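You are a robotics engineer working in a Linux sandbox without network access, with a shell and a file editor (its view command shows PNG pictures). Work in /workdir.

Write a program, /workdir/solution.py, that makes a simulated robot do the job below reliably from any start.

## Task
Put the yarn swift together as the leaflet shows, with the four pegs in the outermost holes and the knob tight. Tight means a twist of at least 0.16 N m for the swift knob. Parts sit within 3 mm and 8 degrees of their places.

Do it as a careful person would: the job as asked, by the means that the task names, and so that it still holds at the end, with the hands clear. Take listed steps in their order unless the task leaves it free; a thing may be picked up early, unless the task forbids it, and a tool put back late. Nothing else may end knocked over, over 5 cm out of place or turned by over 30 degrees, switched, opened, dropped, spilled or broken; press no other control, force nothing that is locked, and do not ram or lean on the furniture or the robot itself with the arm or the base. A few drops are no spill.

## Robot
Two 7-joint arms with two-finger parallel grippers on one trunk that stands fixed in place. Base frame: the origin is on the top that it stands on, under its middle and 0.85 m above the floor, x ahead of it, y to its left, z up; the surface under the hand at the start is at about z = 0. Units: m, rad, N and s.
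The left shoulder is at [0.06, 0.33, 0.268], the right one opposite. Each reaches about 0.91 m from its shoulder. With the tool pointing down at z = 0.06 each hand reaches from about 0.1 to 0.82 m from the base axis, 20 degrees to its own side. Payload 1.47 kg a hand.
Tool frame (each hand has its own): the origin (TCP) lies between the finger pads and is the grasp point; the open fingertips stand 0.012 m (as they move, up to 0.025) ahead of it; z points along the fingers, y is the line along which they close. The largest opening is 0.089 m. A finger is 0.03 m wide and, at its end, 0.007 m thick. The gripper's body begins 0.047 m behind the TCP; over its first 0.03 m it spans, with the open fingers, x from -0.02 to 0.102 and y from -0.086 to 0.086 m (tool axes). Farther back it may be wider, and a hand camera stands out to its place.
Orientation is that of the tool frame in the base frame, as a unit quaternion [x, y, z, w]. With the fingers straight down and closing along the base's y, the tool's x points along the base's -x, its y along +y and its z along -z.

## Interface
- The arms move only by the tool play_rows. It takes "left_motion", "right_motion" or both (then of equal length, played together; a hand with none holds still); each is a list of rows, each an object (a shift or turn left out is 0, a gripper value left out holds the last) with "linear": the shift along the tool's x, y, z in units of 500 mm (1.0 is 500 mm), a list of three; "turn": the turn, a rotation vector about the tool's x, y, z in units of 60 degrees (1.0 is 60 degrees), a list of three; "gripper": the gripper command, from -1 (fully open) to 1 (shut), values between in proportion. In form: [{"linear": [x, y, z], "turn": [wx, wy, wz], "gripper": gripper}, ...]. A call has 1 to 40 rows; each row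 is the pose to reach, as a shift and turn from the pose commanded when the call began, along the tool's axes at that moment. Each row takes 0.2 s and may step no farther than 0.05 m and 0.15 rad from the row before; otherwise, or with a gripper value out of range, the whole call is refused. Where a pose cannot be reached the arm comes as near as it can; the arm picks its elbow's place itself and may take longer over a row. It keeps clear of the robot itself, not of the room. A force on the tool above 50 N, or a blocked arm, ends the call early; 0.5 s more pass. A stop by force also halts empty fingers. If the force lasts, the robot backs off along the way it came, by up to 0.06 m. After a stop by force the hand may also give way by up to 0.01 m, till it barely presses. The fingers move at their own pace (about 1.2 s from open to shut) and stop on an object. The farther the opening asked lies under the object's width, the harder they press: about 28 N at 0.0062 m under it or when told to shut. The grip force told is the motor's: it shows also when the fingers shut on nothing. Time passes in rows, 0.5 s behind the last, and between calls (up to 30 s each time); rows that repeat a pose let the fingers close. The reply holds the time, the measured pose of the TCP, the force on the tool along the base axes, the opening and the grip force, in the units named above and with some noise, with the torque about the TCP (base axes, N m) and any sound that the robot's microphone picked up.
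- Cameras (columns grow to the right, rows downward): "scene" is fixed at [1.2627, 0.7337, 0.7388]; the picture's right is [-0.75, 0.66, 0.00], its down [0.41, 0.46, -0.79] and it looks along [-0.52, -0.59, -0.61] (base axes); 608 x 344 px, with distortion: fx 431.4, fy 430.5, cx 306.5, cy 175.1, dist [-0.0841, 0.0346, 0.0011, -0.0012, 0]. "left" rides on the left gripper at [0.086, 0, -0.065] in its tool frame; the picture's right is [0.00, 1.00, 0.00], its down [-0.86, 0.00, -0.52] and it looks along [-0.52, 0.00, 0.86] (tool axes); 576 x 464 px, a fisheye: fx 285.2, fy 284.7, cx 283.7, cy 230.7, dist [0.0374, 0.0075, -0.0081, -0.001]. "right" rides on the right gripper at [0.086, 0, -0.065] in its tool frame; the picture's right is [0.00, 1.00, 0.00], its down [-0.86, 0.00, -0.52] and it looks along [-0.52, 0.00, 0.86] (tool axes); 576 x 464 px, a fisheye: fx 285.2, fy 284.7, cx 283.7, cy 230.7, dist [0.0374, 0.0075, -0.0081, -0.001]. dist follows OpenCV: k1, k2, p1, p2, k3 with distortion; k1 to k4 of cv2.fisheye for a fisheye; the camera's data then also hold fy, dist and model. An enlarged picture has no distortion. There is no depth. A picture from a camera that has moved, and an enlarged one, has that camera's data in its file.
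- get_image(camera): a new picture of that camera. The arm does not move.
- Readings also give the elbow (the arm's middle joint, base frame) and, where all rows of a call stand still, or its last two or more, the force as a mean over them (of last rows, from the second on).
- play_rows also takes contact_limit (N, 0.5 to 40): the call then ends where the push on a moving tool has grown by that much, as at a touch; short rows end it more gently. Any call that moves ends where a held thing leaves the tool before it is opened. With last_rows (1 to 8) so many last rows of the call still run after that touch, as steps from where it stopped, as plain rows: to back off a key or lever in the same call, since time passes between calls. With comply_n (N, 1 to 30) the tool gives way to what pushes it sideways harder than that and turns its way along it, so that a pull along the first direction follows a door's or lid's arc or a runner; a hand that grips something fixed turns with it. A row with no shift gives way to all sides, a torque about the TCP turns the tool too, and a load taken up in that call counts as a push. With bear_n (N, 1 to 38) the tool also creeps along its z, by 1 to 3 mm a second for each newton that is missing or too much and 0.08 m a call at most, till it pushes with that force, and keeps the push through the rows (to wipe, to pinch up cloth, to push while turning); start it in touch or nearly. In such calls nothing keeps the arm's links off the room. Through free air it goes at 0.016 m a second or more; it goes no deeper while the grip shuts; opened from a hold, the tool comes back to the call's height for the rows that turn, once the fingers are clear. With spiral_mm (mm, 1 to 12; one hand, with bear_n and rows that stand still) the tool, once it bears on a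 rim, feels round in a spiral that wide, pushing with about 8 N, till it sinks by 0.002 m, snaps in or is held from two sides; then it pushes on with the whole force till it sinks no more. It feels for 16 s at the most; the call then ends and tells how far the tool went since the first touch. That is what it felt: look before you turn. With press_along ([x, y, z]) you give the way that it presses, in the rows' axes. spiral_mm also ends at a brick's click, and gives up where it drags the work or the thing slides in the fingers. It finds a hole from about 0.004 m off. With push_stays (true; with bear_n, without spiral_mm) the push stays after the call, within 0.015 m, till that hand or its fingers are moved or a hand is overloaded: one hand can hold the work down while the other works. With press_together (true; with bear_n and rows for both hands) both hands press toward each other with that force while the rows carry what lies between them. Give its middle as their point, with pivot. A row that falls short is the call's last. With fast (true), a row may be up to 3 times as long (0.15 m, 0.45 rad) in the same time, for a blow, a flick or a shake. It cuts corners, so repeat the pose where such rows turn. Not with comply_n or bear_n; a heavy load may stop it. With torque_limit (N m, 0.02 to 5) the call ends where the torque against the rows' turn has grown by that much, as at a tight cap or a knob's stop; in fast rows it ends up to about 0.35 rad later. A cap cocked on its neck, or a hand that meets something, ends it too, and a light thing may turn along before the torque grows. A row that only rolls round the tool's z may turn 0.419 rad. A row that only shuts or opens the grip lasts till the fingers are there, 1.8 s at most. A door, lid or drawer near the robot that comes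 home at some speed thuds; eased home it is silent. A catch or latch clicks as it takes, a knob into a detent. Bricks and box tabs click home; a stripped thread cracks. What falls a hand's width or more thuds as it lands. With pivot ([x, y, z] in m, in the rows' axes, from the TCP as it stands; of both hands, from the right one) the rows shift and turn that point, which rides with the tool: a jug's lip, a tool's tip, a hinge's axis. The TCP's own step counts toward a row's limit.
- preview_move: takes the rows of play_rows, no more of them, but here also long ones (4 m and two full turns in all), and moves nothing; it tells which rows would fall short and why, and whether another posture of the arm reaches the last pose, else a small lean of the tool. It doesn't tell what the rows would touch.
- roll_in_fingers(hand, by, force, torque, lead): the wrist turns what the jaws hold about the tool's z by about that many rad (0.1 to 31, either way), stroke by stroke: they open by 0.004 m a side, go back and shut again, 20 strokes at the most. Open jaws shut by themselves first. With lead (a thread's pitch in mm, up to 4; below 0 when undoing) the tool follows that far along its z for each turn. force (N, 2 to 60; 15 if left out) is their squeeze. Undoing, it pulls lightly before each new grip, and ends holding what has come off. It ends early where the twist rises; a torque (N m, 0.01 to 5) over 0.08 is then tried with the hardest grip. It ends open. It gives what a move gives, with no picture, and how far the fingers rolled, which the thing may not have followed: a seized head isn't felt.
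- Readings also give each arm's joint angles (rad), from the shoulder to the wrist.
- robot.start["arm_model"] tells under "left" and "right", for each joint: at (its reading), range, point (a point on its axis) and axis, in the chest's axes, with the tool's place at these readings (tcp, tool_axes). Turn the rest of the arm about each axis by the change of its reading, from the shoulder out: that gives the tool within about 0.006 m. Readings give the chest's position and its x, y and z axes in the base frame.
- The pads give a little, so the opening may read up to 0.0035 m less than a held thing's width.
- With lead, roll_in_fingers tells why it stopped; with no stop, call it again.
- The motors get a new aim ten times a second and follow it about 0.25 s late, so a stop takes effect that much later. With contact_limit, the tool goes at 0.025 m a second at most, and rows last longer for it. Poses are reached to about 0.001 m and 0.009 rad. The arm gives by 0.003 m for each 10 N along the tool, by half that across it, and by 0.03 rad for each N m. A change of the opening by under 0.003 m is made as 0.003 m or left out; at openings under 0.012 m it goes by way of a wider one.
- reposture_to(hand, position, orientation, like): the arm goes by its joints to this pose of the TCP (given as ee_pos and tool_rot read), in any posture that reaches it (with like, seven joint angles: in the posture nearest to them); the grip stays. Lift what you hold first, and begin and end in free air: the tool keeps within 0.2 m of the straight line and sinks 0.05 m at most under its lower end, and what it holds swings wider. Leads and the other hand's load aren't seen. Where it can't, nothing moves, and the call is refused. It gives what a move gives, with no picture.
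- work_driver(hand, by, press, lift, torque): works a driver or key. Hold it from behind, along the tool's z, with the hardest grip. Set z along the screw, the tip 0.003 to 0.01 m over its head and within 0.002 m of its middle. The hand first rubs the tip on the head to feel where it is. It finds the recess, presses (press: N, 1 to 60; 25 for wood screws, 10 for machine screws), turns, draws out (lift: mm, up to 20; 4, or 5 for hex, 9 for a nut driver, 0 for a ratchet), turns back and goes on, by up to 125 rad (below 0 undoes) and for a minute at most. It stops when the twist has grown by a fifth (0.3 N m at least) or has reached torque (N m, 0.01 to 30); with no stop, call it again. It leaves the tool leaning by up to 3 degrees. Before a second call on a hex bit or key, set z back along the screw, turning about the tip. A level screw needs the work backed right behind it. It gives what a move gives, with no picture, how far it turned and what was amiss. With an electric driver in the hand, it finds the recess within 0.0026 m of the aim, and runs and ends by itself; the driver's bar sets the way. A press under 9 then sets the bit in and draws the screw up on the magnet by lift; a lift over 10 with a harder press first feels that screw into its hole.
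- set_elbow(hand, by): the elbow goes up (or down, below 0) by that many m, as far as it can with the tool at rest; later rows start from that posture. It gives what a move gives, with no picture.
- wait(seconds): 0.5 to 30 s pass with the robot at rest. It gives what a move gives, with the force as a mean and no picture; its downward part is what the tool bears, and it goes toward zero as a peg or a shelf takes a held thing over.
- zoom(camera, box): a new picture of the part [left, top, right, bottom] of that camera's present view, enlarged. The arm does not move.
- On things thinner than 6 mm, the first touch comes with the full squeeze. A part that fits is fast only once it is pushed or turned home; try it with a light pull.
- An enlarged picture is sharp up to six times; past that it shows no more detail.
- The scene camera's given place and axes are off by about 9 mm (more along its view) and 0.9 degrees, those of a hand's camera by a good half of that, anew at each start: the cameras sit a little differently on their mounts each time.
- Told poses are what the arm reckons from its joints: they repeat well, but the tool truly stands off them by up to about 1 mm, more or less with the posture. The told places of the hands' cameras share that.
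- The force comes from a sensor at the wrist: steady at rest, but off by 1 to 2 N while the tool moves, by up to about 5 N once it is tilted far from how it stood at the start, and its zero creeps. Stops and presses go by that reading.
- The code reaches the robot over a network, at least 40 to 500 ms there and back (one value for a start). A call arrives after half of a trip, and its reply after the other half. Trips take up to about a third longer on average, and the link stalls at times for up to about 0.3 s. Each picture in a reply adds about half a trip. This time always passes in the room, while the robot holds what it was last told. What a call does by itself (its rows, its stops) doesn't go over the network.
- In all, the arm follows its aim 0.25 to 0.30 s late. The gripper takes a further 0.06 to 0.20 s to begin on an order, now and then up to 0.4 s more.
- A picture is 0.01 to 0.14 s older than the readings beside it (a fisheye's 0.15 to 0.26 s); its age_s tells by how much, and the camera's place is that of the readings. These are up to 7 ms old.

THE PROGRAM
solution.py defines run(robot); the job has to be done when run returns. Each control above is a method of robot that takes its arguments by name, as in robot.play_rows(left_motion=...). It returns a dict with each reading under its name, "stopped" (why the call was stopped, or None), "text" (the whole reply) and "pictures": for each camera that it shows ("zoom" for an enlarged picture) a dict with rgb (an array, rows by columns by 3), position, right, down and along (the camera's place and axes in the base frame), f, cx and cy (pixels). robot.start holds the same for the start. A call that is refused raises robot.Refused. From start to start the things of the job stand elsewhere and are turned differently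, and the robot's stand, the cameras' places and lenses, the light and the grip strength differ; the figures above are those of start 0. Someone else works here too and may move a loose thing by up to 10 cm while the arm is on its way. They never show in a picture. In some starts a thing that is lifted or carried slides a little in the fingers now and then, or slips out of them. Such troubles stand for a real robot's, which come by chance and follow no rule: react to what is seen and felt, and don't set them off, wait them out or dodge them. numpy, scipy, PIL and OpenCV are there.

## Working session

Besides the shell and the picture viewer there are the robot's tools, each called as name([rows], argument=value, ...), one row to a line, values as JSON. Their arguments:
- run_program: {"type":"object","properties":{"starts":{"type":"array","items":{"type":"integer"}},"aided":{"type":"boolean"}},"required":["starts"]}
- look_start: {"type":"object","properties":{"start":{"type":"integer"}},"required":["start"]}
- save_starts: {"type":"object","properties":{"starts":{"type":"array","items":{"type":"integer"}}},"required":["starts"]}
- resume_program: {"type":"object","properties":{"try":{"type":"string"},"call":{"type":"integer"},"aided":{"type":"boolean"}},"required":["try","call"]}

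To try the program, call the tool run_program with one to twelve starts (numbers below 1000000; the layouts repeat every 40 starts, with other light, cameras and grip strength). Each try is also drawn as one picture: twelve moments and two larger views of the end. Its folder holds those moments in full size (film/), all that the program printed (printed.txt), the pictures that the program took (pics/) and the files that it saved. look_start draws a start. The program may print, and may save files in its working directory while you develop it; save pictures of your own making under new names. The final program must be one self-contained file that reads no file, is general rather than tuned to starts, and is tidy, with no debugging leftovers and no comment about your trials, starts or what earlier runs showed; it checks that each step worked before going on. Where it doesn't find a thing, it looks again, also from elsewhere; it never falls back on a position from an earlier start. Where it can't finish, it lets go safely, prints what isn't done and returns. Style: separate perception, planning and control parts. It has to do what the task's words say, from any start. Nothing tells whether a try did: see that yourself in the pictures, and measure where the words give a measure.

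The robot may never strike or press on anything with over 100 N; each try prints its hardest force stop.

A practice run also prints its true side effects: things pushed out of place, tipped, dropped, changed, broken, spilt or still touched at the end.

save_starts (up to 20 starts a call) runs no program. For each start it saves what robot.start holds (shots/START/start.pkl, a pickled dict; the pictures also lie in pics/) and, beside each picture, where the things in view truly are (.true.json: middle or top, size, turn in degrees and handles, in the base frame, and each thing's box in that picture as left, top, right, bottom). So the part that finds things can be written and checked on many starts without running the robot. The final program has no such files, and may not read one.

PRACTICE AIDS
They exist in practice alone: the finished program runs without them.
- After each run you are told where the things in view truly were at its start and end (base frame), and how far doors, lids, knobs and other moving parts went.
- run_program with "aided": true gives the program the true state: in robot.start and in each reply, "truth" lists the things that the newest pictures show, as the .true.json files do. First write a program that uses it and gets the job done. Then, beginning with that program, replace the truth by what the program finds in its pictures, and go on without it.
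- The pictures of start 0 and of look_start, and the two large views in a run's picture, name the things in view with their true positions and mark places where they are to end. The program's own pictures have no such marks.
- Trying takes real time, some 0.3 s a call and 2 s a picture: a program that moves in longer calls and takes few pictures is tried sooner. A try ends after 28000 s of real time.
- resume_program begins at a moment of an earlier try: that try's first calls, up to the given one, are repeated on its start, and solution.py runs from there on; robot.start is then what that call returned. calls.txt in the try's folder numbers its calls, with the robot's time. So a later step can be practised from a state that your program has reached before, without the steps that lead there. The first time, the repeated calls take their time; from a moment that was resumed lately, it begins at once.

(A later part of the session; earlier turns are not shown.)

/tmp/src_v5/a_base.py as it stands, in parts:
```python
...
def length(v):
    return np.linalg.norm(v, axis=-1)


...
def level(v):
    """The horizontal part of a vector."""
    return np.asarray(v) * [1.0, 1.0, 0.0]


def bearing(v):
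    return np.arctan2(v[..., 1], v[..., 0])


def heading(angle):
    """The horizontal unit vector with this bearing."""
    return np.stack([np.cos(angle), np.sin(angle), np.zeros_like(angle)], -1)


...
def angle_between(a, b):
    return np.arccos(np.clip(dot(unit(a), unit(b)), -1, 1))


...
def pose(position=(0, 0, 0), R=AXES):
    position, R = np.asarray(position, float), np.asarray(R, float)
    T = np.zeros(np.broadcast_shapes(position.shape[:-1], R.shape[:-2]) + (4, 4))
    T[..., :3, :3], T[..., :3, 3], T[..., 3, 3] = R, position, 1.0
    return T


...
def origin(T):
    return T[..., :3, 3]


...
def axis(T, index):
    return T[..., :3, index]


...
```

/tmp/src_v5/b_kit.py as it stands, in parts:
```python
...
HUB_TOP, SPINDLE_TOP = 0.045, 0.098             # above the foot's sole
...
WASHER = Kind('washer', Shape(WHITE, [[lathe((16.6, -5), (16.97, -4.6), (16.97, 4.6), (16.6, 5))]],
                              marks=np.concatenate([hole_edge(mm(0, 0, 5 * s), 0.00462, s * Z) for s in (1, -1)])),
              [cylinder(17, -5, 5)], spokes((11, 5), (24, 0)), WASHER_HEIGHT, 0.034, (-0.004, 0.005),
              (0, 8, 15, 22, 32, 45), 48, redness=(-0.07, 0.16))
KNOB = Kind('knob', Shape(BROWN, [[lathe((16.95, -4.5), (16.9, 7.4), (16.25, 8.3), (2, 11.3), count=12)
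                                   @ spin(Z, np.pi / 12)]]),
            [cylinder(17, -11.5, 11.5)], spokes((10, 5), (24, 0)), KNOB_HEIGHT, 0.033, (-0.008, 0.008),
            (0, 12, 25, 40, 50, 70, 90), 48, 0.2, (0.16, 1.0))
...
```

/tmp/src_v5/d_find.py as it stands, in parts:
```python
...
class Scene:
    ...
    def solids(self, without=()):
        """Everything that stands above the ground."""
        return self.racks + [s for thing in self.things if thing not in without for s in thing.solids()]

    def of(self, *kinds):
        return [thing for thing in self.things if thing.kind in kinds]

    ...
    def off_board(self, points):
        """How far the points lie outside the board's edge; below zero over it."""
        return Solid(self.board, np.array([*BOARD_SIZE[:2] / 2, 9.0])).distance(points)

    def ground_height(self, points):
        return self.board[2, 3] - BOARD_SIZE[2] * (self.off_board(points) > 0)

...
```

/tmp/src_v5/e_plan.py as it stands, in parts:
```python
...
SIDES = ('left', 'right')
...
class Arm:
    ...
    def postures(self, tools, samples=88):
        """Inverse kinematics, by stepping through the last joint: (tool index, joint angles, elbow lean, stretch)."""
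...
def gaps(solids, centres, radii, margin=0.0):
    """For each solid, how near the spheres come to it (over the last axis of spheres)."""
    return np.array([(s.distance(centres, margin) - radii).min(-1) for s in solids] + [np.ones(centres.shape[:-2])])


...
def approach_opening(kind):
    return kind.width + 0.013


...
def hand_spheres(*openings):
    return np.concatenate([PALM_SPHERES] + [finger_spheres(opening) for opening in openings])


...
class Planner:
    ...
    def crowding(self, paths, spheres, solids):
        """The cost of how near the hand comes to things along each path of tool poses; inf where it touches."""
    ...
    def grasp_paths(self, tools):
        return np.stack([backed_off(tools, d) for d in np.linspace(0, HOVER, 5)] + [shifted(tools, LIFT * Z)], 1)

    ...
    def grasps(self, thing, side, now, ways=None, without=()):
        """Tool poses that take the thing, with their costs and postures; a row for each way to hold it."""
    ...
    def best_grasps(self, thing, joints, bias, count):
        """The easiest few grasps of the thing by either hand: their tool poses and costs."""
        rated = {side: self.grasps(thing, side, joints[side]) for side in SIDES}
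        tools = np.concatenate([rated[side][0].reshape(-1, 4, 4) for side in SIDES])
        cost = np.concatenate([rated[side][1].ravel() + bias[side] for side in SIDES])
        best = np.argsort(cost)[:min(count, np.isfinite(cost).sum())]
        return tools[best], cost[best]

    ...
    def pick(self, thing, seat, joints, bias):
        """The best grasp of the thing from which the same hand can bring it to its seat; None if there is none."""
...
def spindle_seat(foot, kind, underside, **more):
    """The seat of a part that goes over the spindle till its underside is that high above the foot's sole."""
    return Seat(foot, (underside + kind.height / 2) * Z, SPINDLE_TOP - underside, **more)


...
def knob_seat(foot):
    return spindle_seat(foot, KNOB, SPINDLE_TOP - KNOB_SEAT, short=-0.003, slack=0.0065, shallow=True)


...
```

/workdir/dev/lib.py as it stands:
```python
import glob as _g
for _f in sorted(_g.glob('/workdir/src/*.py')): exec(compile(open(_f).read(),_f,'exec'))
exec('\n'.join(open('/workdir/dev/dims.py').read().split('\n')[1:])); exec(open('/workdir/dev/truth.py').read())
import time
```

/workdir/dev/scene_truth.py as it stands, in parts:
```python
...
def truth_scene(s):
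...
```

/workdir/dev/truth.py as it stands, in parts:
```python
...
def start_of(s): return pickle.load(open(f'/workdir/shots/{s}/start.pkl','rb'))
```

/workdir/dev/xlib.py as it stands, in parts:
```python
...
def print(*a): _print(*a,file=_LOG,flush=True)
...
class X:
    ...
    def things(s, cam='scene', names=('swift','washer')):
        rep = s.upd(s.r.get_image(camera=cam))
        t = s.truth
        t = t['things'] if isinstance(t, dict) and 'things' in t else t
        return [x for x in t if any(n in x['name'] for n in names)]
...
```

```bash
cd /workdir && cat /tmp/t7.py; echo ----; sed -n 1,210p src/b_kit.py
```

```text
exec(open('/workdir/dev/scene_truth.py').read())
import sys
for s in map(int,sys.argv[1:]):
    st=start_of(s); sc=truth_scene(s); P=Planner(st,sc); J={h:np.array(st[h+'_joint angles']) for h in SIDES}; bias={'left':0,'right':3} if s not in B else {'left':3,'right':0}
    foot=sc.things[0]; of=lambda k:[t for t in sc.things if t.kind is k]; arms=of(LOWER_ARM)+of(UPPER_ARM); W=sorted(of(WASHER),key=lambda t:length(origin(t.pose)-origin(foot.pose)))
    t0=time.time(); a=cross_angle(P,foot,arms,W[1:]+of(KNOB)+of(PEG),J,bias); print(s,'angle',np.degrees(a),time.time()-t0)
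    def do(t,g,b=bias,keep=False):
        t0=time.time(); r=P.pick(t,g,J,b)
        if r is None: print(t.kind.name,origin(t.pose),'NONE'); t.pose=g.pose; return
        hold=inverse(r.tool)@t.pose; S=np.concatenate([hand_spheres(t.kind.width),part_spheres(t.kind,hold)]); start=Reach(r.side,shifted(r.tool,LIFT*Z),r.posture)
        p=P.put(t,g,start,hold,S); t1=time.time()
        w=p and P.route(start,Reach(r.side,shifted(p.tool,(g.depth+0.02)*Z),p.posture),S,[t])
        d=lambda T:'yaw %4.0f tilt %3.0f'%(np.degrees(bearing(-axis(T,0))),np.degrees(np.arcsin(axis(T,0)[2])))
        print('%-8s'%t.kind.name[-8:],origin(t.pose)[:2],r.side,'%.1f'%r.cost,d(r.tool),'->',p and (d(p.tool),'%.1f'%p.cost),'%.1fs'%(t1-t0), w and ('route %.1f'%w.cost,[round(float(x.tool[2,3]),2) for x in w.stops]),'%.1fs'%(time.time()-t1))
        if not keep: t.pose=g.pose
    do(W[0],spindle_seat(foot,WASHER,HUB_TOP))
    for t,g in ((arms[0],lower_arm_seat(foot,a)),(arms[1],upper_arm_seat(foot,arms[0]))):
        if s in B: do(t,g,{'left':0,'right':30},True)
        do(t,g)
    if len(sys.argv)>3: continue
    do(W[1],spindle_seat(foot,WASHER,.075)); do(of(KNOB)[0],spindle_seat(foot,KNOB,SPINDLE_TOP-KNOB_SEAT))
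    G=peg_seats(arms); S=P.arms['left'].shoulder
    for t,g in zip(sorted(of(PEG),key=lambda t:length(origin(t.pose)-S)),sorted(G,key=lambda g:length(origin(g.pose)-S))): do(t,g)
----


# ======================================================================================
# The kit and the gripper: dimensions and shapes
# ======================================================================================

BOARD_SIZE = np.array([0.66, 0.25, 0.009])
RACK_HEIGHT, RACK_WIDTH, RACK_OVERHANG = 0.022, 0.04, 0.025
HUB_TOP, SPINDLE_TOP = 0.045, 0.098             # above the foot's sole
WASHER_HEIGHT, ARM_HEIGHT, KNOB_HEIGHT = 0.010, 0.020, 0.023
CROSS_BOTTOM = HUB_TOP + WASHER_HEIGHT
HOLES = np.array([0.110, 0.145, 0.180])         # from an arm's middle, on both sides
PEG_LENGTH, TENON = 0.113, 0.017
KNOB_SEAT = 0.0045                              # how far the knob sinks on the spindle before the thread
THREAD_LEAD = 1.25                              # mm

FULL_OPENING = 0.0889
PAD_HALF_WIDTH, PAD_INSET, PAD_LENGTH = 0.014, 0.002, 0.037
EYE = np.array([0.086, 0.0, -0.065])            # the hand's camera, in the tool frame

# Weights on log red, green and blue under which a material stands out from its surroundings.
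WHITE, BROWN, WOOD = (1.0, -2.0, 2.0), (3.0, -5.3, 2.0), (0.5, 1.5, -1.0)
BLACK, TEAL = (-0.3, -0.4, -0.3), (-2.0, 2.0, 0.0)


def mm(*values):
    return np.array(values[0] if len(values) == 1 else values, float) / 1000


def lathe(*profile, count=48):
    """A convex body of revolution from (radius, height) pairs in mm."""
    return np.concatenate([ring(*mm(pair), count) for pair in profile])


def straight_edge(a, b, outward, face=(0, 0, 0), count=8):
    """Rows of point, tangent, direction out of the material, and normal of the face that shows the edge."""
    points = a + (b - a) * (np.arange(count)[:, None] + 0.5) / count
    return np.stack(np.broadcast_arrays(points, unit(b - a), np.array(outward, float), np.array(face, float)), 1)


def hole_edge(centre, radius, face, count=20):
    spokes = ring(1.0, 0.0, count)
    return np.stack(np.broadcast_arrays(centre + radius * spokes, np.cross(Z, spokes), -spokes, face), 1)


@dataclass(eq=False)
class Shape:
    """How a thing looks: its tone, groups of convex bodies with one outline each, fixed edges and telling marks."""
    tone: tuple
    bodies: list = field(default_factory=list)
    edges: np.ndarray = field(default_factory=lambda: np.zeros((0, 4, 3)))
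    marks: np.ndarray = field(default_factory=lambda: np.zeros((0, 4, 3)))


@dataclass(eq=False)
class Solid:
    """A box, or a cylinder about its z, that takes up room."""
    pose: np.ndarray
    half: np.ndarray
    round: bool = False

    def distance(self, points, margin=0.0):
        """Signed distance to the points, with the solid widened (not heightened) by the margin."""
        x, y, z = np.moveaxis(np.abs((points - origin(self.pose)) @ axes(self.pose)), -1, 0)
        x, y = (np.hypot(x, y), -1.0) if self.round else (x, y)
        x, y, z = x - self.half[0] - margin, y - self.half[1] - margin, z - self.half[2]
        outside = np.sqrt(np.maximum(x, 0) ** 2 + np.maximum(y, 0) ** 2 + np.maximum(z, 0) ** 2)
        return outside + np.minimum(np.maximum(np.maximum(x, y), z), 0)

    def hull(self):
        if self.round:
            return place(self.pose, np.concatenate([ring(self.half[0], s * self.half[2], 16) for s in (1, -1)]))
        along = np.linspace(-1, 1, 21)
        return place(self.pose, lattice(along, [-1, 1], [-1, 1]) * self.half)


def cylinder(radius, bottom, top):
    return Solid(pose(mm(0, 0, (bottom + top) / 2)), mm(radius, radius, (top - bottom) / 2), True)


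@dataclass(eq=False)
class Kind:
    """A kind of part. Its frame has z up as the part sits in the finished swift."""
    name: str
    shape: Shape
    solids: list
    probes: np.ndarray              # pairs of points, one on the part and one beside it
    height: float
    width: float = 0.0              # between the pads
    grip_span: tuple = (0, 0)       # the heights between which the pads can hold it
    leans: tuple = (0,)             # degrees by which the tool may lean from its axis, either way
    turns: int = 1                  # from how many sides round its z it is taken
    turn_doubt: float = 0.0         # how loosely a guess knows its turn about z; 0 where that does not show
    redness: tuple = (-1.0, 1.0)    # the range of log red over green on it


def spokes(inner, outer, count=12):
    return np.stack([lathe(inner, count=count), lathe(outer, count=count)], 1)


def arm_kind(name, notch):
    """An arm with its notch up (1) or down (-1)."""
    edges, holes, probes = [], [], []
    for face in (1, -1):
        z, gap = 10 * face, 18 * (face == notch)
        holes.append(hole_edge(mm(0, 0, 0 if gap else z), 0.0046, face * Z))
        for end in (1, -1):
            holes += [hole_edge(end * r * X + mm(0, 0, z), 0.0053, face * Z) for r in HOLES]
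            edges += [straight_edge(mm(end * gap, y, z), mm(end * 200, y, z), y * Y / 15, face * Z, 30)
                      for y in (15, -15)]
            edges.append(straight_edge(mm(end * 200, -15, z), mm(end * 200, 15, z), end * X, face * Z, 6))
    for x in np.concatenate([HOLES, -HOLES]):
        probes.append(spokes((10, 10), (0, 10), 4) + x * X)
    shape = Shape(WOOD, edges=np.concatenate(edges), marks=np.concatenate(holes))
    return Kind(name, shape, [Solid(pose(), mm(200, 15, 10))], np.concatenate(probes), ARM_HEIGHT,
                0.030, (-0.009, 0.0) if notch > 0 else (0.001, 0.010), (0, 8, 15), 2, 0.02)


FOOT = Kind('foot', Shape(BROWN, [[lathe((57.6, 0), (57.6, 13.5), count=64)],
                                  [lathe((24, 18.3), (19, 26.3)), lathe((19, 26.3), (19, 44.5), (18.5, 45))]]),
            [cylinder(58, 0, 17), cylinder(22, 0, 45), cylinder(4, 0, 98)],
            np.concatenate([spokes((50, 14), (68, 5)), spokes((14, 35), (42, 16), 6)]), 0.0)
WASHER = Kind('washer', Shape(WHITE, [[lathe((16.6, -5), (16.97, -4.6), (16.97, 4.6), (16.6, 5))]],
                              marks=np.concatenate([hole_edge(mm(0, 0, 5 * s), 0.00462, s * Z) for s in (1, -1)])),
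              [cylinder(17, -5, 5)], spokes((11, 5), (24, 0)), WASHER_HEIGHT, 0.034, (-0.004, 0.005),
              (0, 8, 15, 22, 32, 45), 48, redness=(-0.07, 0.16))
KNOB = Kind('knob', Shape(BROWN, [[lathe((16.95, -4.5), (16.9, 7.4), (16.25, 8.3), (2, 11.3), count=12)
                                   @ spin(Z, np.pi / 12)]]),
            [cylinder(17, -11.5, 11.5)], spokes((10, 5), (24, 0)), KNOB_HEIGHT, 0.033, (-0.008, 0.008),
            (0, 12, 25, 40, 50, 70, 90), 48, 0.2, (0.16, 1.0))
BOSS = lathe((9.5, -11.5), (9.5, -4.5))     # the brass nut under the knob's head
PEG = Kind('peg', Shape(BROWN, [[lathe((8.45, -39.5), (8.45, 49), (7.2, 52), (3.1, 56.5)),
                                 lathe((5, -39.5), (5, -55.3), (3.8, -56.5))]]),
           [cylinder(8.5, -56.5, 56.5)], np.concatenate([spokes((2, z), (15, z), 4) for z in (5, 45, -30, 25, -12)]),
           PEG_LENGTH, 0.017, (-0.036, 0.049), (0, 12, 24, 35, 46, 60, 75, 90), 24, redness=(0.16, 1.0))
PEG_PROBES = np.concatenate([PEG.probes[1::2], spokes((0, -48), (10, -48), 4)[1::2],
                             mm([[(0, 0, 48), (0, 0, 66)]] * 2)])
STANDING_PEG = Shape(BROWN, [PEG.shape.bodies[0][:1]])
LOWER_ARM, UPPER_ARM = ARMS = arm_kind('arm with the notch up', 1), arm_kind('arm with the notch down', -1)
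HOLE = Kind('hole', Shape(WOOD), [], spokes((10, 0), (0, 0), 8), 0.0)

FELT_REDNESS = -0.16
FELT = Shape(TEAL, edges=np.concatenate(
    [straight_edge(mm(-326, y, 0), mm(326, y, 0), y * Y / 121, count=40) for y in (121, -121)] +
    [straight_edge(mm(x, -121, 0), mm(x, 121, 0), x * X / 326, count=24) for x in (326, -326)]))


@dataclass(eq=False)
class Thing:
    kind: Kind
    pose: np.ndarray

    @property
    def fallen(self):
        return axis(self.pose, 2)[2] < 0.9

    def solids(self):
        return [Solid(self.pose @ s.pose, s.half, s.round) for s in self.kind.solids]

    def hull(self):
        return np.concatenate([solid.hull() for solid in self.solids()])


def fingertip(opening):
    """How far the fingertips stand ahead of the TCP."""
    return np.sqrt(0.055 ** 2 - (opening / 2 - 0.009) ** 2) - 0.0303


def finger_spheres(opening):
    """Rows of x, y, z and radius that cover both fingers and their links, in the tool frame."""
    s, tip = 500 * opening, 1000 * fingertip(opening)
    pivot, elbow = np.array([0, s + 11, tip - 46, 9]), np.array([0, 46 + 0.72 * s, -38 - 0.5 * s, 9])
    finger = np.concatenate([
        lattice([-12.5, -6, 0, 6, 12.5], [s + 3.5], tip - np.array([3.5, 11, 19, 28, 38]), [3.5]),
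        lattice([-3.5, 3.5], [s + 9.5], tip - np.array([16, 26, 36]), [5]),
        np.linspace(pivot, elbow, 5), np.linspace(elbow, [0, 45, -78, 10], 4)[1:],
        np.linspace(pivot, [0, 20, -62, 15], 4)[1:]])
    return np.concatenate([finger, finger * [1, -1, 1, 1]]) / 1000


PALM_SPHERES = np.concatenate([
    lattice([-12, 4, 21], np.linspace(-44, 44, 7), [-55], [8]), lattice([4], [-30, 0, 30], [-74], [25]),
    lattice([0], [-22, 22], [-100], [33]), lattice([0], [-14, 14], [-128], [40]), [[0, 5, -165, 48]],
    lattice([-44], [-7, 7], [-96, -110], [15]),
    [[84, 0, -83, 16], [95, 0, -77, 15], [99, 0, -90, 16], [70, 0, -99, 18], [50, 0, -110, 20]]]) / 1000


def gripper_hulls(opening):
    """Convex pieces of the gripper as its own camera sees them, in the tool frame."""
    s, tip = 500 * opening, 1000 * fingertip(opening)
    finger = [corners((-16, s, tip - 41), (16, s + 7, tip)), corners((-9, s + 5, tip - 50), (9, s + 15, tip - 10)),
              np.concatenate([corners((-16, s + 2, tip - 55), (16, s + 22, tip - 37)),
                              corners((-16, 8, -70), (16, 90, -55))])]
    palm = corners((-20, -55, -70), (30, 55, -46))
    return [mm(piece * [1, side, 1]) for piece in finger for side in (1, -1)] + [mm(palm)]


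def open_finger_shape(side):
    """The silhouette of one fully open finger, which the hand's camera is set by."""
    edges = [((16.26, 51.22, 7.88), (16.34, 51.22, -4.12), Y, 14),
             ((15.24, 47.2, 10.57), (15.24, 50.6, 10.57), Z, 10),
             ((11.46, 44.31, 10.45), (-10.54, 44.31, 10.3), -Y, 18),
             ((-14.04, 44.31, 6.68), (-13.84, 44.31, -23.32), -Y, 24),
             ((8.03, 58.31, -1.17), (8.19, 58.31, -25.17), Y, 22),
             ((-15.36, 47, -27.98), (-15.36, 49.4, -27.98), -X, 8)]
    rows = [straight_edge(mm(a), mm(b), outward, count=count) for a, b, outward, count in edges]
    return np.concatenate(rows) * [1, side, 1]


OPEN_FINGERS = Shape(BLACK, edges=np.concatenate([open_finger_shape(side) for side in (1, -1)]))
```

```bash
cd /workdir && cat dev/scene_truth.py; ls shots | tr '\n' ' '; cat > /tmp/t8.py <<'E'
exec(open('/workdir/dev/scene_truth.py').read())
s=31
st=start_of(s); sc=truth_scene(s); P=Planner(st,sc); J={h:np.array(st[h+'_joint angles']) for h in SIDES}; bias={'left':0,'right':3}
foot=sc.things[0]; of=lambda k:[t for t in sc.things if t.kind is k]
W=sorted(of(WASHER),key=lambda t:length(origin(t.pose)-origin(foot.pose)))[0]
W.pose=pose(np.array([0.786,0.142,0.014]))
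seat=spindle_seat(foot,WASHER,HUB_TOP)
t=time.time(); print(P.pick(W,seat,J,bias), time.time()-t)
for side in SIDES:
    tools,cost,q=P.grasps(W,side,J[side]); print(side,np.isfinite(cost).sum())
tools=tools.reshape(-1,4,4)
sp=hand_spheres(approach_opening(WASHER),WASHER.width)
c=P.crowding(P.grasp_paths(tools),sp,sc.solids([W])); print('free',np.isfinite(c).sum())
for T,x in zip(tools[np.isfinite(c)],c[np.isfinite(c)]):
    z=axis(T,2); print('lean %.0f towards %.0f camup %.2f crowd %.1f'%(np.degrees(angle_between(z,-Z)),np.degrees(bearing(-z)),axis(T,0)[2],x),[len(P.arms[sd].postures(T[None])[0]) for sd in SIDES])
E
python3 /tmp/t8.py | head -70
```

```text
exec(open('/workdir/dev/lib.py').read())
def truth_scene(s):
    p,yaw=board_of(s); sc=Scene(pose(p,spin(Z,yaw))); sc.things.append(Thing(FOOT,pose(foot_of(s))))
    for x in things_of(s):
        k={'nylon washer':WASHER,'swift peg':PEG,'swift knob':KNOB}.get(x['name']) or (LOWER_ARM if x['tilt']<90 else UPPER_ARM)
        c=np.array(x['centre']); R=spin(Z,np.radians(x['yaw']))
        if 5<x['tilt']<90:
            g=unit(np.array([sc.off_board(c+.001*v)-sc.off_board(c) for v in AXES])); R=spin(np.cross(Z,g),np.radians(x['tilt']))
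        if k is PEG: c[2]=.0705
        if k is KNOB and x['tilt']<5: c[2]=sc.ground_height(c)+.0115
        sc.things.append(Thing(k,pose(c,R)))
    sc.racks=racks_under([t for t in sc.things if t.kind is PEG],sc.board); return sc
0 1 10 1001 1004 1042 1043 1085 1086 11 1127 1132 1168 1173 12 1209 1224 1250 1267 1291 13 1310 1358 1364 14 1403 15 16 17 18 19 2 20 21 22 23 24 25 26 27 28 29 3 30 31 32 33 34 35 36 37 38 39 4 44 5 6 7 8 9 None 0.8423833847045898
left 0
right 0
free 139
lean 0 towards -180 camup 0.00 crowd 1.9 [0, 0]
lean 0 towards -180 camup 0.00 crowd 2.0 [0, 0]
lean 0 towards -180 camup 0.00 crowd 5.1 [0, 0]
lean 0 towards -180 camup 0.00 crowd 5.1 [0, 0]
lean 8 towards -90 camup 0.14 crowd 2.5 [0, 0]
lean 8 towards -83 camup 0.14 crowd 1.8 [0, 0]
lean 8 towards -75 camup 0.14 crowd 3.1 [0, 0]
lean 8 towards -90 camup 0.14 crowd 2.7 [0, 0]
lean 8 towards -83 camup 0.14 crowd 4.4 [0, 0]
lean 8 towards -98 camup 0.14 crowd 4.4 [0, 0]
lean 8 towards -113 camup -0.14 crowd 3.8 [0, 0]
lean 8 towards -83 camup -0.14 crowd 3.3 [0, 0]
lean 8 towards -75 camup -0.14 crowd 3.9 [0, 0]
lean 15 towards -90 camup 0.26 crowd 3.7 [0, 0]
lean 15 towards -83 camup 0.26 crowd 1.7 [0, 0]
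lean 15 towards -75 camup 0.26 crowd 2.9 [0, 0]
lean 15 towards -90 camup 0.26 crowd 3.0 [0, 0]
lean 15 towards -83 camup 0.26 crowd 3.9 [0, 0]
lean 15 towards -120 camup -0.26 crowd 2.8 [0, 0]
lean 15 towards -113 camup -0.26 crowd 1.2 [0, 0]
lean 15 towards -105 camup -0.26 crowd 0.8 [0, 0]
lean 15 towards -98 camup -0.26 crowd 0.6 [0, 0]
lean 15 towards -90 camup -0.26 crowd 0.8 [0, 0]
lean 15 towards -83 camup -0.26 crowd 1.3 [0, 0]
lean 15 towards -75 camup -0.26 crowd 2.8 [0, 0]
lean 15 towards -113 camup -0.26 crowd 2.4 [0, 0]
lean 15 towards -105 camup -0.26 crowd 1.2 [0, 0]
lean 15 towards -98 camup -0.26 crowd 1.0 [0, 0]
lean 15 towards -90 camup -0.26 crowd 1.6 [0, 0]
lean 15 towards -83 camup -0.26 crowd 3.7 [0, 0]
lean 15 towards -113 camup -0.26 crowd 4.3 [0, 0]
lean 15 towards -105 camup -0.26 crowd 1.7 [0, 0]
lean 15 towards -98 camup -0.26 crowd 2.2 [0, 0]
lean 22 towards -120 camup -0.37 crowd 2.6 [0, 0]
lean 22 towards -113 camup -0.37 crowd 1.1 [0, 0]
lean 22 towards -105 camup -0.37 crowd 0.6 [0, 0]
lean 22 towards -98 camup -0.37 crowd 0.5 [0, 0]
lean 22 towards -90 camup -0.37 crowd 0.7 [0, 0]
lean 22 towards -83 camup -0.37 crowd 1.1 [0, 0]
lean 22 towards -75 camup -0.37 crowd 2.5 [0, 0]
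lean 22 towards -113 camup -0.37 crowd 2.1 [0, 0]
lean 22 towards -105 camup -0.37 crowd 1.0 [0, 0]
lean 22 towards -98 camup -0.37 crowd 0.8 [0, 0]
lean 22 towards -90 camup -0.37 crowd 1.3 [0, 0]
lean 22 towards -83 camup -0.37 crowd 3.0 [0, 0]
lean 22 towards -113 camup -0.37 crowd 3.6 [0, 0]
lean 22 towards -105 camup -0.37 crowd 1.3 [0, 0]
lean 22 towards -98 camup -0.37 crowd 1.6 [0, 0]
lean 22 towards -90 camup -0.37 crowd 4.2 [0, 0]
lean 22 towards -120 camup 0.37 crowd 3.9 [0, 0]
lean 22 towards -112 camup 0.37 crowd 2.4 [0, 0]
lean 22 towards -105 camup 0.37 crowd 2.0 [0, 0]
lean 22 towards -98 camup 0.37 crowd 1.6 [0, 0]
lean 22 towards -90 camup 0.37 crowd 1.3 [0, 0]
lean 22 towards -83 camup 0.37 crowd 1.4 [0, 0]
lean 22 towards -75 camup 0.37 crowd 2.5 [0, 0]
lean 22 towards -112 camup 0.37 crowd 3.4 [0, 0]
lean 22 towards -105 camup 0.37 crowd 2.3 [0, 0]
lean 22 towards -98 camup 0.37 crowd 1.8 [0, 0]
lean 22 towards -90 camup 0.37 crowd 1.9 [0, 0]
lean 22 towards -83 camup 0.37 crowd 3.2 [0, 0]
lean 22 towards -112 camup 0.37 crowd 4.9 [0, 0]
lean 22 towards -105 camup 0.37 crowd 2.5 [0, 0]
lean 22 towards -98 camup 0.37 crowd 2.6 [0, 0]
lean 22 towards -90 camup 0.37 crowd 4.7 [0, 0]
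lean 32 towards -120 camup 0.53 crowd 2.3 [0, 0]
```

```bash
cd /workdir && cat > /tmp/t9.py <<'E'
exec(open('/workdir/dev/scene_truth.py').read())
import sys,pickle
part=int(sys.argv[1]); rng=np.random.default_rng(part); bad=[]; n=0
for s in range(part,40,2):
    st=start_of(s); sc=truth_scene(s); P=Planner(st,sc); J={h:np.array(st[h+'_joint angles']) for h in SIDES}; bias={'left':0,'right':3} if s not in B else {'left':3,'right':0}
    foot=sc.things[0]
    for t in [t for t in sc.things if t.kind in (WASHER,KNOB)]:
        home=t.pose; k=0
        for _ in range(200):
            p=level(origin(home))+rng.uniform(.03,.1)*heading(rng.uniform(0,7))
            if abs(sc.off_board(p))<0.012: continue
            t.pose=pose(p+(sc.ground_height(p)+t.kind.height/2)*Z)
            g=gaps(sc.solids([t]),origin(t.pose)[None],0.017).min()
            if g<0.004: continue
            seat=spindle_seat(foot,WASHER,HUB_TOP) if t.kind is WASHER else knob_seat(foot)
            r=P.pick(t,seat,J,bias); n+=1
            if r is None:
                anyg=len(P.best_grasps(t,J,bias,1)[1])
                bad.append((s,t.kind.name,origin(t.pose),g,anyg)); print(s,t.kind.name,np.round(origin(t.pose),3),'gap %.3f'%g,'grasp',anyg,flush=True)
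            k+=1
            if k==6: break
        t.pose=home
print(len(bad),'of',n); pickle.dump(bad,open(f'/tmp/bad{part}.pkl','wb'))
E
(OMP_NUM_THREADS=1 python3 /tmp/t9.py 0 > /tmp/t9_0.txt 2>&1 & OMP_NUM_THREADS=1 python3 /tmp/t9.py 1 > /tmp/t9_1.txt 2>&1; wait); cat /tmp/t9_0.txt /tmp/t9_1.txt
```

```text
Still running in the background as job /tmp/bash_jobs.1000/4bc824e8ab52 (pid 11279).
```

```bash
cd /workdir && grep -l "search" runs/*/log.txt | wc -l; ls runs | wc -l; for f in runs/0[12]*/log.txt runs/033*/log.txt; do r=$(grep -m1 " search" $f | cut -c1-110); [ -n "$r" ] && echo "$(dirname $f | cut -c6-) $r"; done | head -50; sed -n 1,60p dev/hook.py | cut -c1-170
```

```text
28
84
016_start0    34   search washer
018_start25    81   search knob
018_start4   302   search arm with the notch up
018_start8    16   search washer
019_start41  4697     search knob
019_start42   898   search arm with the notch down
019_start44   467     search washer
019_start45   128   search arm with the notch up
019_start46   120   search arm with the notch up
019_start48   640     search peg
019_start56   245     search washer
027_start52   270     search washer
028_start67    57   search washer
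028_start70    54   search washer
028_start87    53   search washer
028_start89    50   search washer
028_start90    51   search washer
028_start91    50   search washer
import pickle, time as _time, traceback, functools
np.set_printoptions(precision=2, suppress=True, linewidth=220)
_LOG = open('log.txt', 'w'); _S = dict(t=0, pic=0, truth=None, depth=0, rec=[], fits=[], t0=_time.time())
def log(*a): print('%5.0f' % _S['t'] + ' ' * (1 + _S['depth']), *a, file=_LOG, flush=True)
def _d(T): return '(%.1f %.1f %.1f)' % tuple(origin(T) * 1000) + ' yaw %.1f tilt %.1f' % (np.degrees(bearing(axis(T, 0))), np.degrees(angle_between(axis(T, 2), Z)))
def _t(T): return '(%.0f %.0f %.0f)' % tuple(origin(T) * 1000) + ' yaw %.0f lean %.0f' % (np.degrees(bearing(axis(T, 1))) - 90, np.degrees(np.arcsin(axis(T, 0)[2])))
_call = Link.call
def call(self, name, **a):
    _t0 = _time.time()
    try: r = _call(self, name, **a)
    except Exception as e: log('REFUSED', name, e); raise
    _S['t'] = r.get('time', _S['t']); _u = _S.setdefault('use', {}).setdefault(name, [0, 0]); _u[0] += 1; _u[1] += _time.time() - _t0
    if r.get('truth'): _S['truth'] = r['truth']
    if r.get('pictures'): _S['pic'] += 1
    if name in ('play_rows', 'reposture_to', 'roll_in_fingers'):
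        h = a.get('hand') or [k for k in a if k.endswith('_motion')][0][:-7]
        extra = ' | '.join(x for x in r['text'].split('\n') if not x.startswith(('left', 'right', 'time', 'chest', 'hardest', 'stops so', 'stopped')))
        if r['stopped'] or extra or 'contact_limit' in a or 'bear_n' in a or name != 'play_rows':
            dq = ' dq %.2f' % np.abs(np.array(a['like']) - r[h + '_joint angles']).max() if 'like' in a else ''
            log(' .', name[:4], h[0], r[h + '_ee_pos'], 'F', r[h + '_contact_force'], 'w', r[h + '_width'], dq, (r['stopped'] or '')[:60], extra[:200])
    return r
Link.call = call
_view = Hand.view
def view(self, points=None):
    v = _view(self, points); v.index = _S['pic']; v.tool = self.tool; v.opening = self.opening; return v
Hand.view = view
_NAMES = {id(k.shape): k.name for k in (FOOT, WASHER, KNOB, PEG, *ARMS)}; _NAMES.update({id(STANDING_PEG): 'speg', id(FELT): 'felt', id(OPEN_FINGERS): 'fingers'})
_TRUE = {'foot': 'swift foot', 'washer': 'nylon washer', 'knob': 'swift knob', 'peg': 'swift peg', 'speg': 'swift peg', LOWER_ARM.name: 'swift arm', UPPER_ARM.name: 'swif
def _err(name, T):
    t = _S['truth']; t = t['things'] if isinstance(t, dict) else t or []
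    c = [np.array(x['centre']) - (0.049 * Z if name == 'foot' else 0) for x in t if x['name'] == _TRUE.get(name)]
    return 'err %s' % (min((origin(T) - p for p in c), key=length) * 1000).round(1) if c else ''
_fit = fit
def fit(views, shape, guess, spread, along=AXES, search=True):
    r = _fit(views, shape, guess, spread, along, search); name = _NAMES.get(id(shape), 'other')
    if name != 'other':
        log(' f%d p%s' % (len(_S['fits']), getattr(views[0], 'index', '?')), name[-10:], 'sup %.2f' % r.support + ' HIDDEN' * r.hidden, _d(r.pose), 'd', ((origin(r.pose) 
        _S['fits'].append(dict(name=name, guess=guess, spread=spread, along=along, pose=r.pose, support=r.support, views=[
            dict(index=getattr(v, 'index', 0), pose=v.pose, focal=v.focal, centre=v.centre, model=v.model, dist=v.dist, tool=getattr(v, 'tool', None), opening=getattr(v, 
                 clear=cv2.imencode('.png', v.clear.astype('u1'))[1]) for v in views]))
    return r
def _wrap(cls, name, before=None, after=None):
    f = getattr(cls, name)
    @functools.wraps(f)
    def g(self, *a, **k):
        if before: log(name, before(self, *a, **k))
        _S['depth'] += 1
        try: r = f(self, *a, **k)
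        except Exception as e: _S['depth'] -= 1; log(name, '!!', type(e).__name__, e); raise
        _S['depth'] -= 1
        if after: log(name, '->', after(self, r, *a, **k))
        return r
    setattr(cls, name, g)
_R = lambda r: r and '%s %s cost %.1f q %s' % (r.side[0], _t(r.tool), r.cost, r.posture)
_wrap(Fitter, 'install', lambda s, t, seat, *a: '=== %s %s' % (t.kind.name, _d(t.pose)))
_wrap(Fitter, 'tighten', lambda s, t: '===')
_wrap(Crew, 'search', lambda s, t, *a: t.kind.name, lambda s, r, t, *a: _d(t.pose))
_wrap(Fitter, 'pick', None, lambda s, r, *a: _R(r))
_wrap(Planner, 'put', None, lambda s, r, *a: _R(r))
_wrap(Planner, 'parking', None, lambda s, r, *a: _R(r))
```

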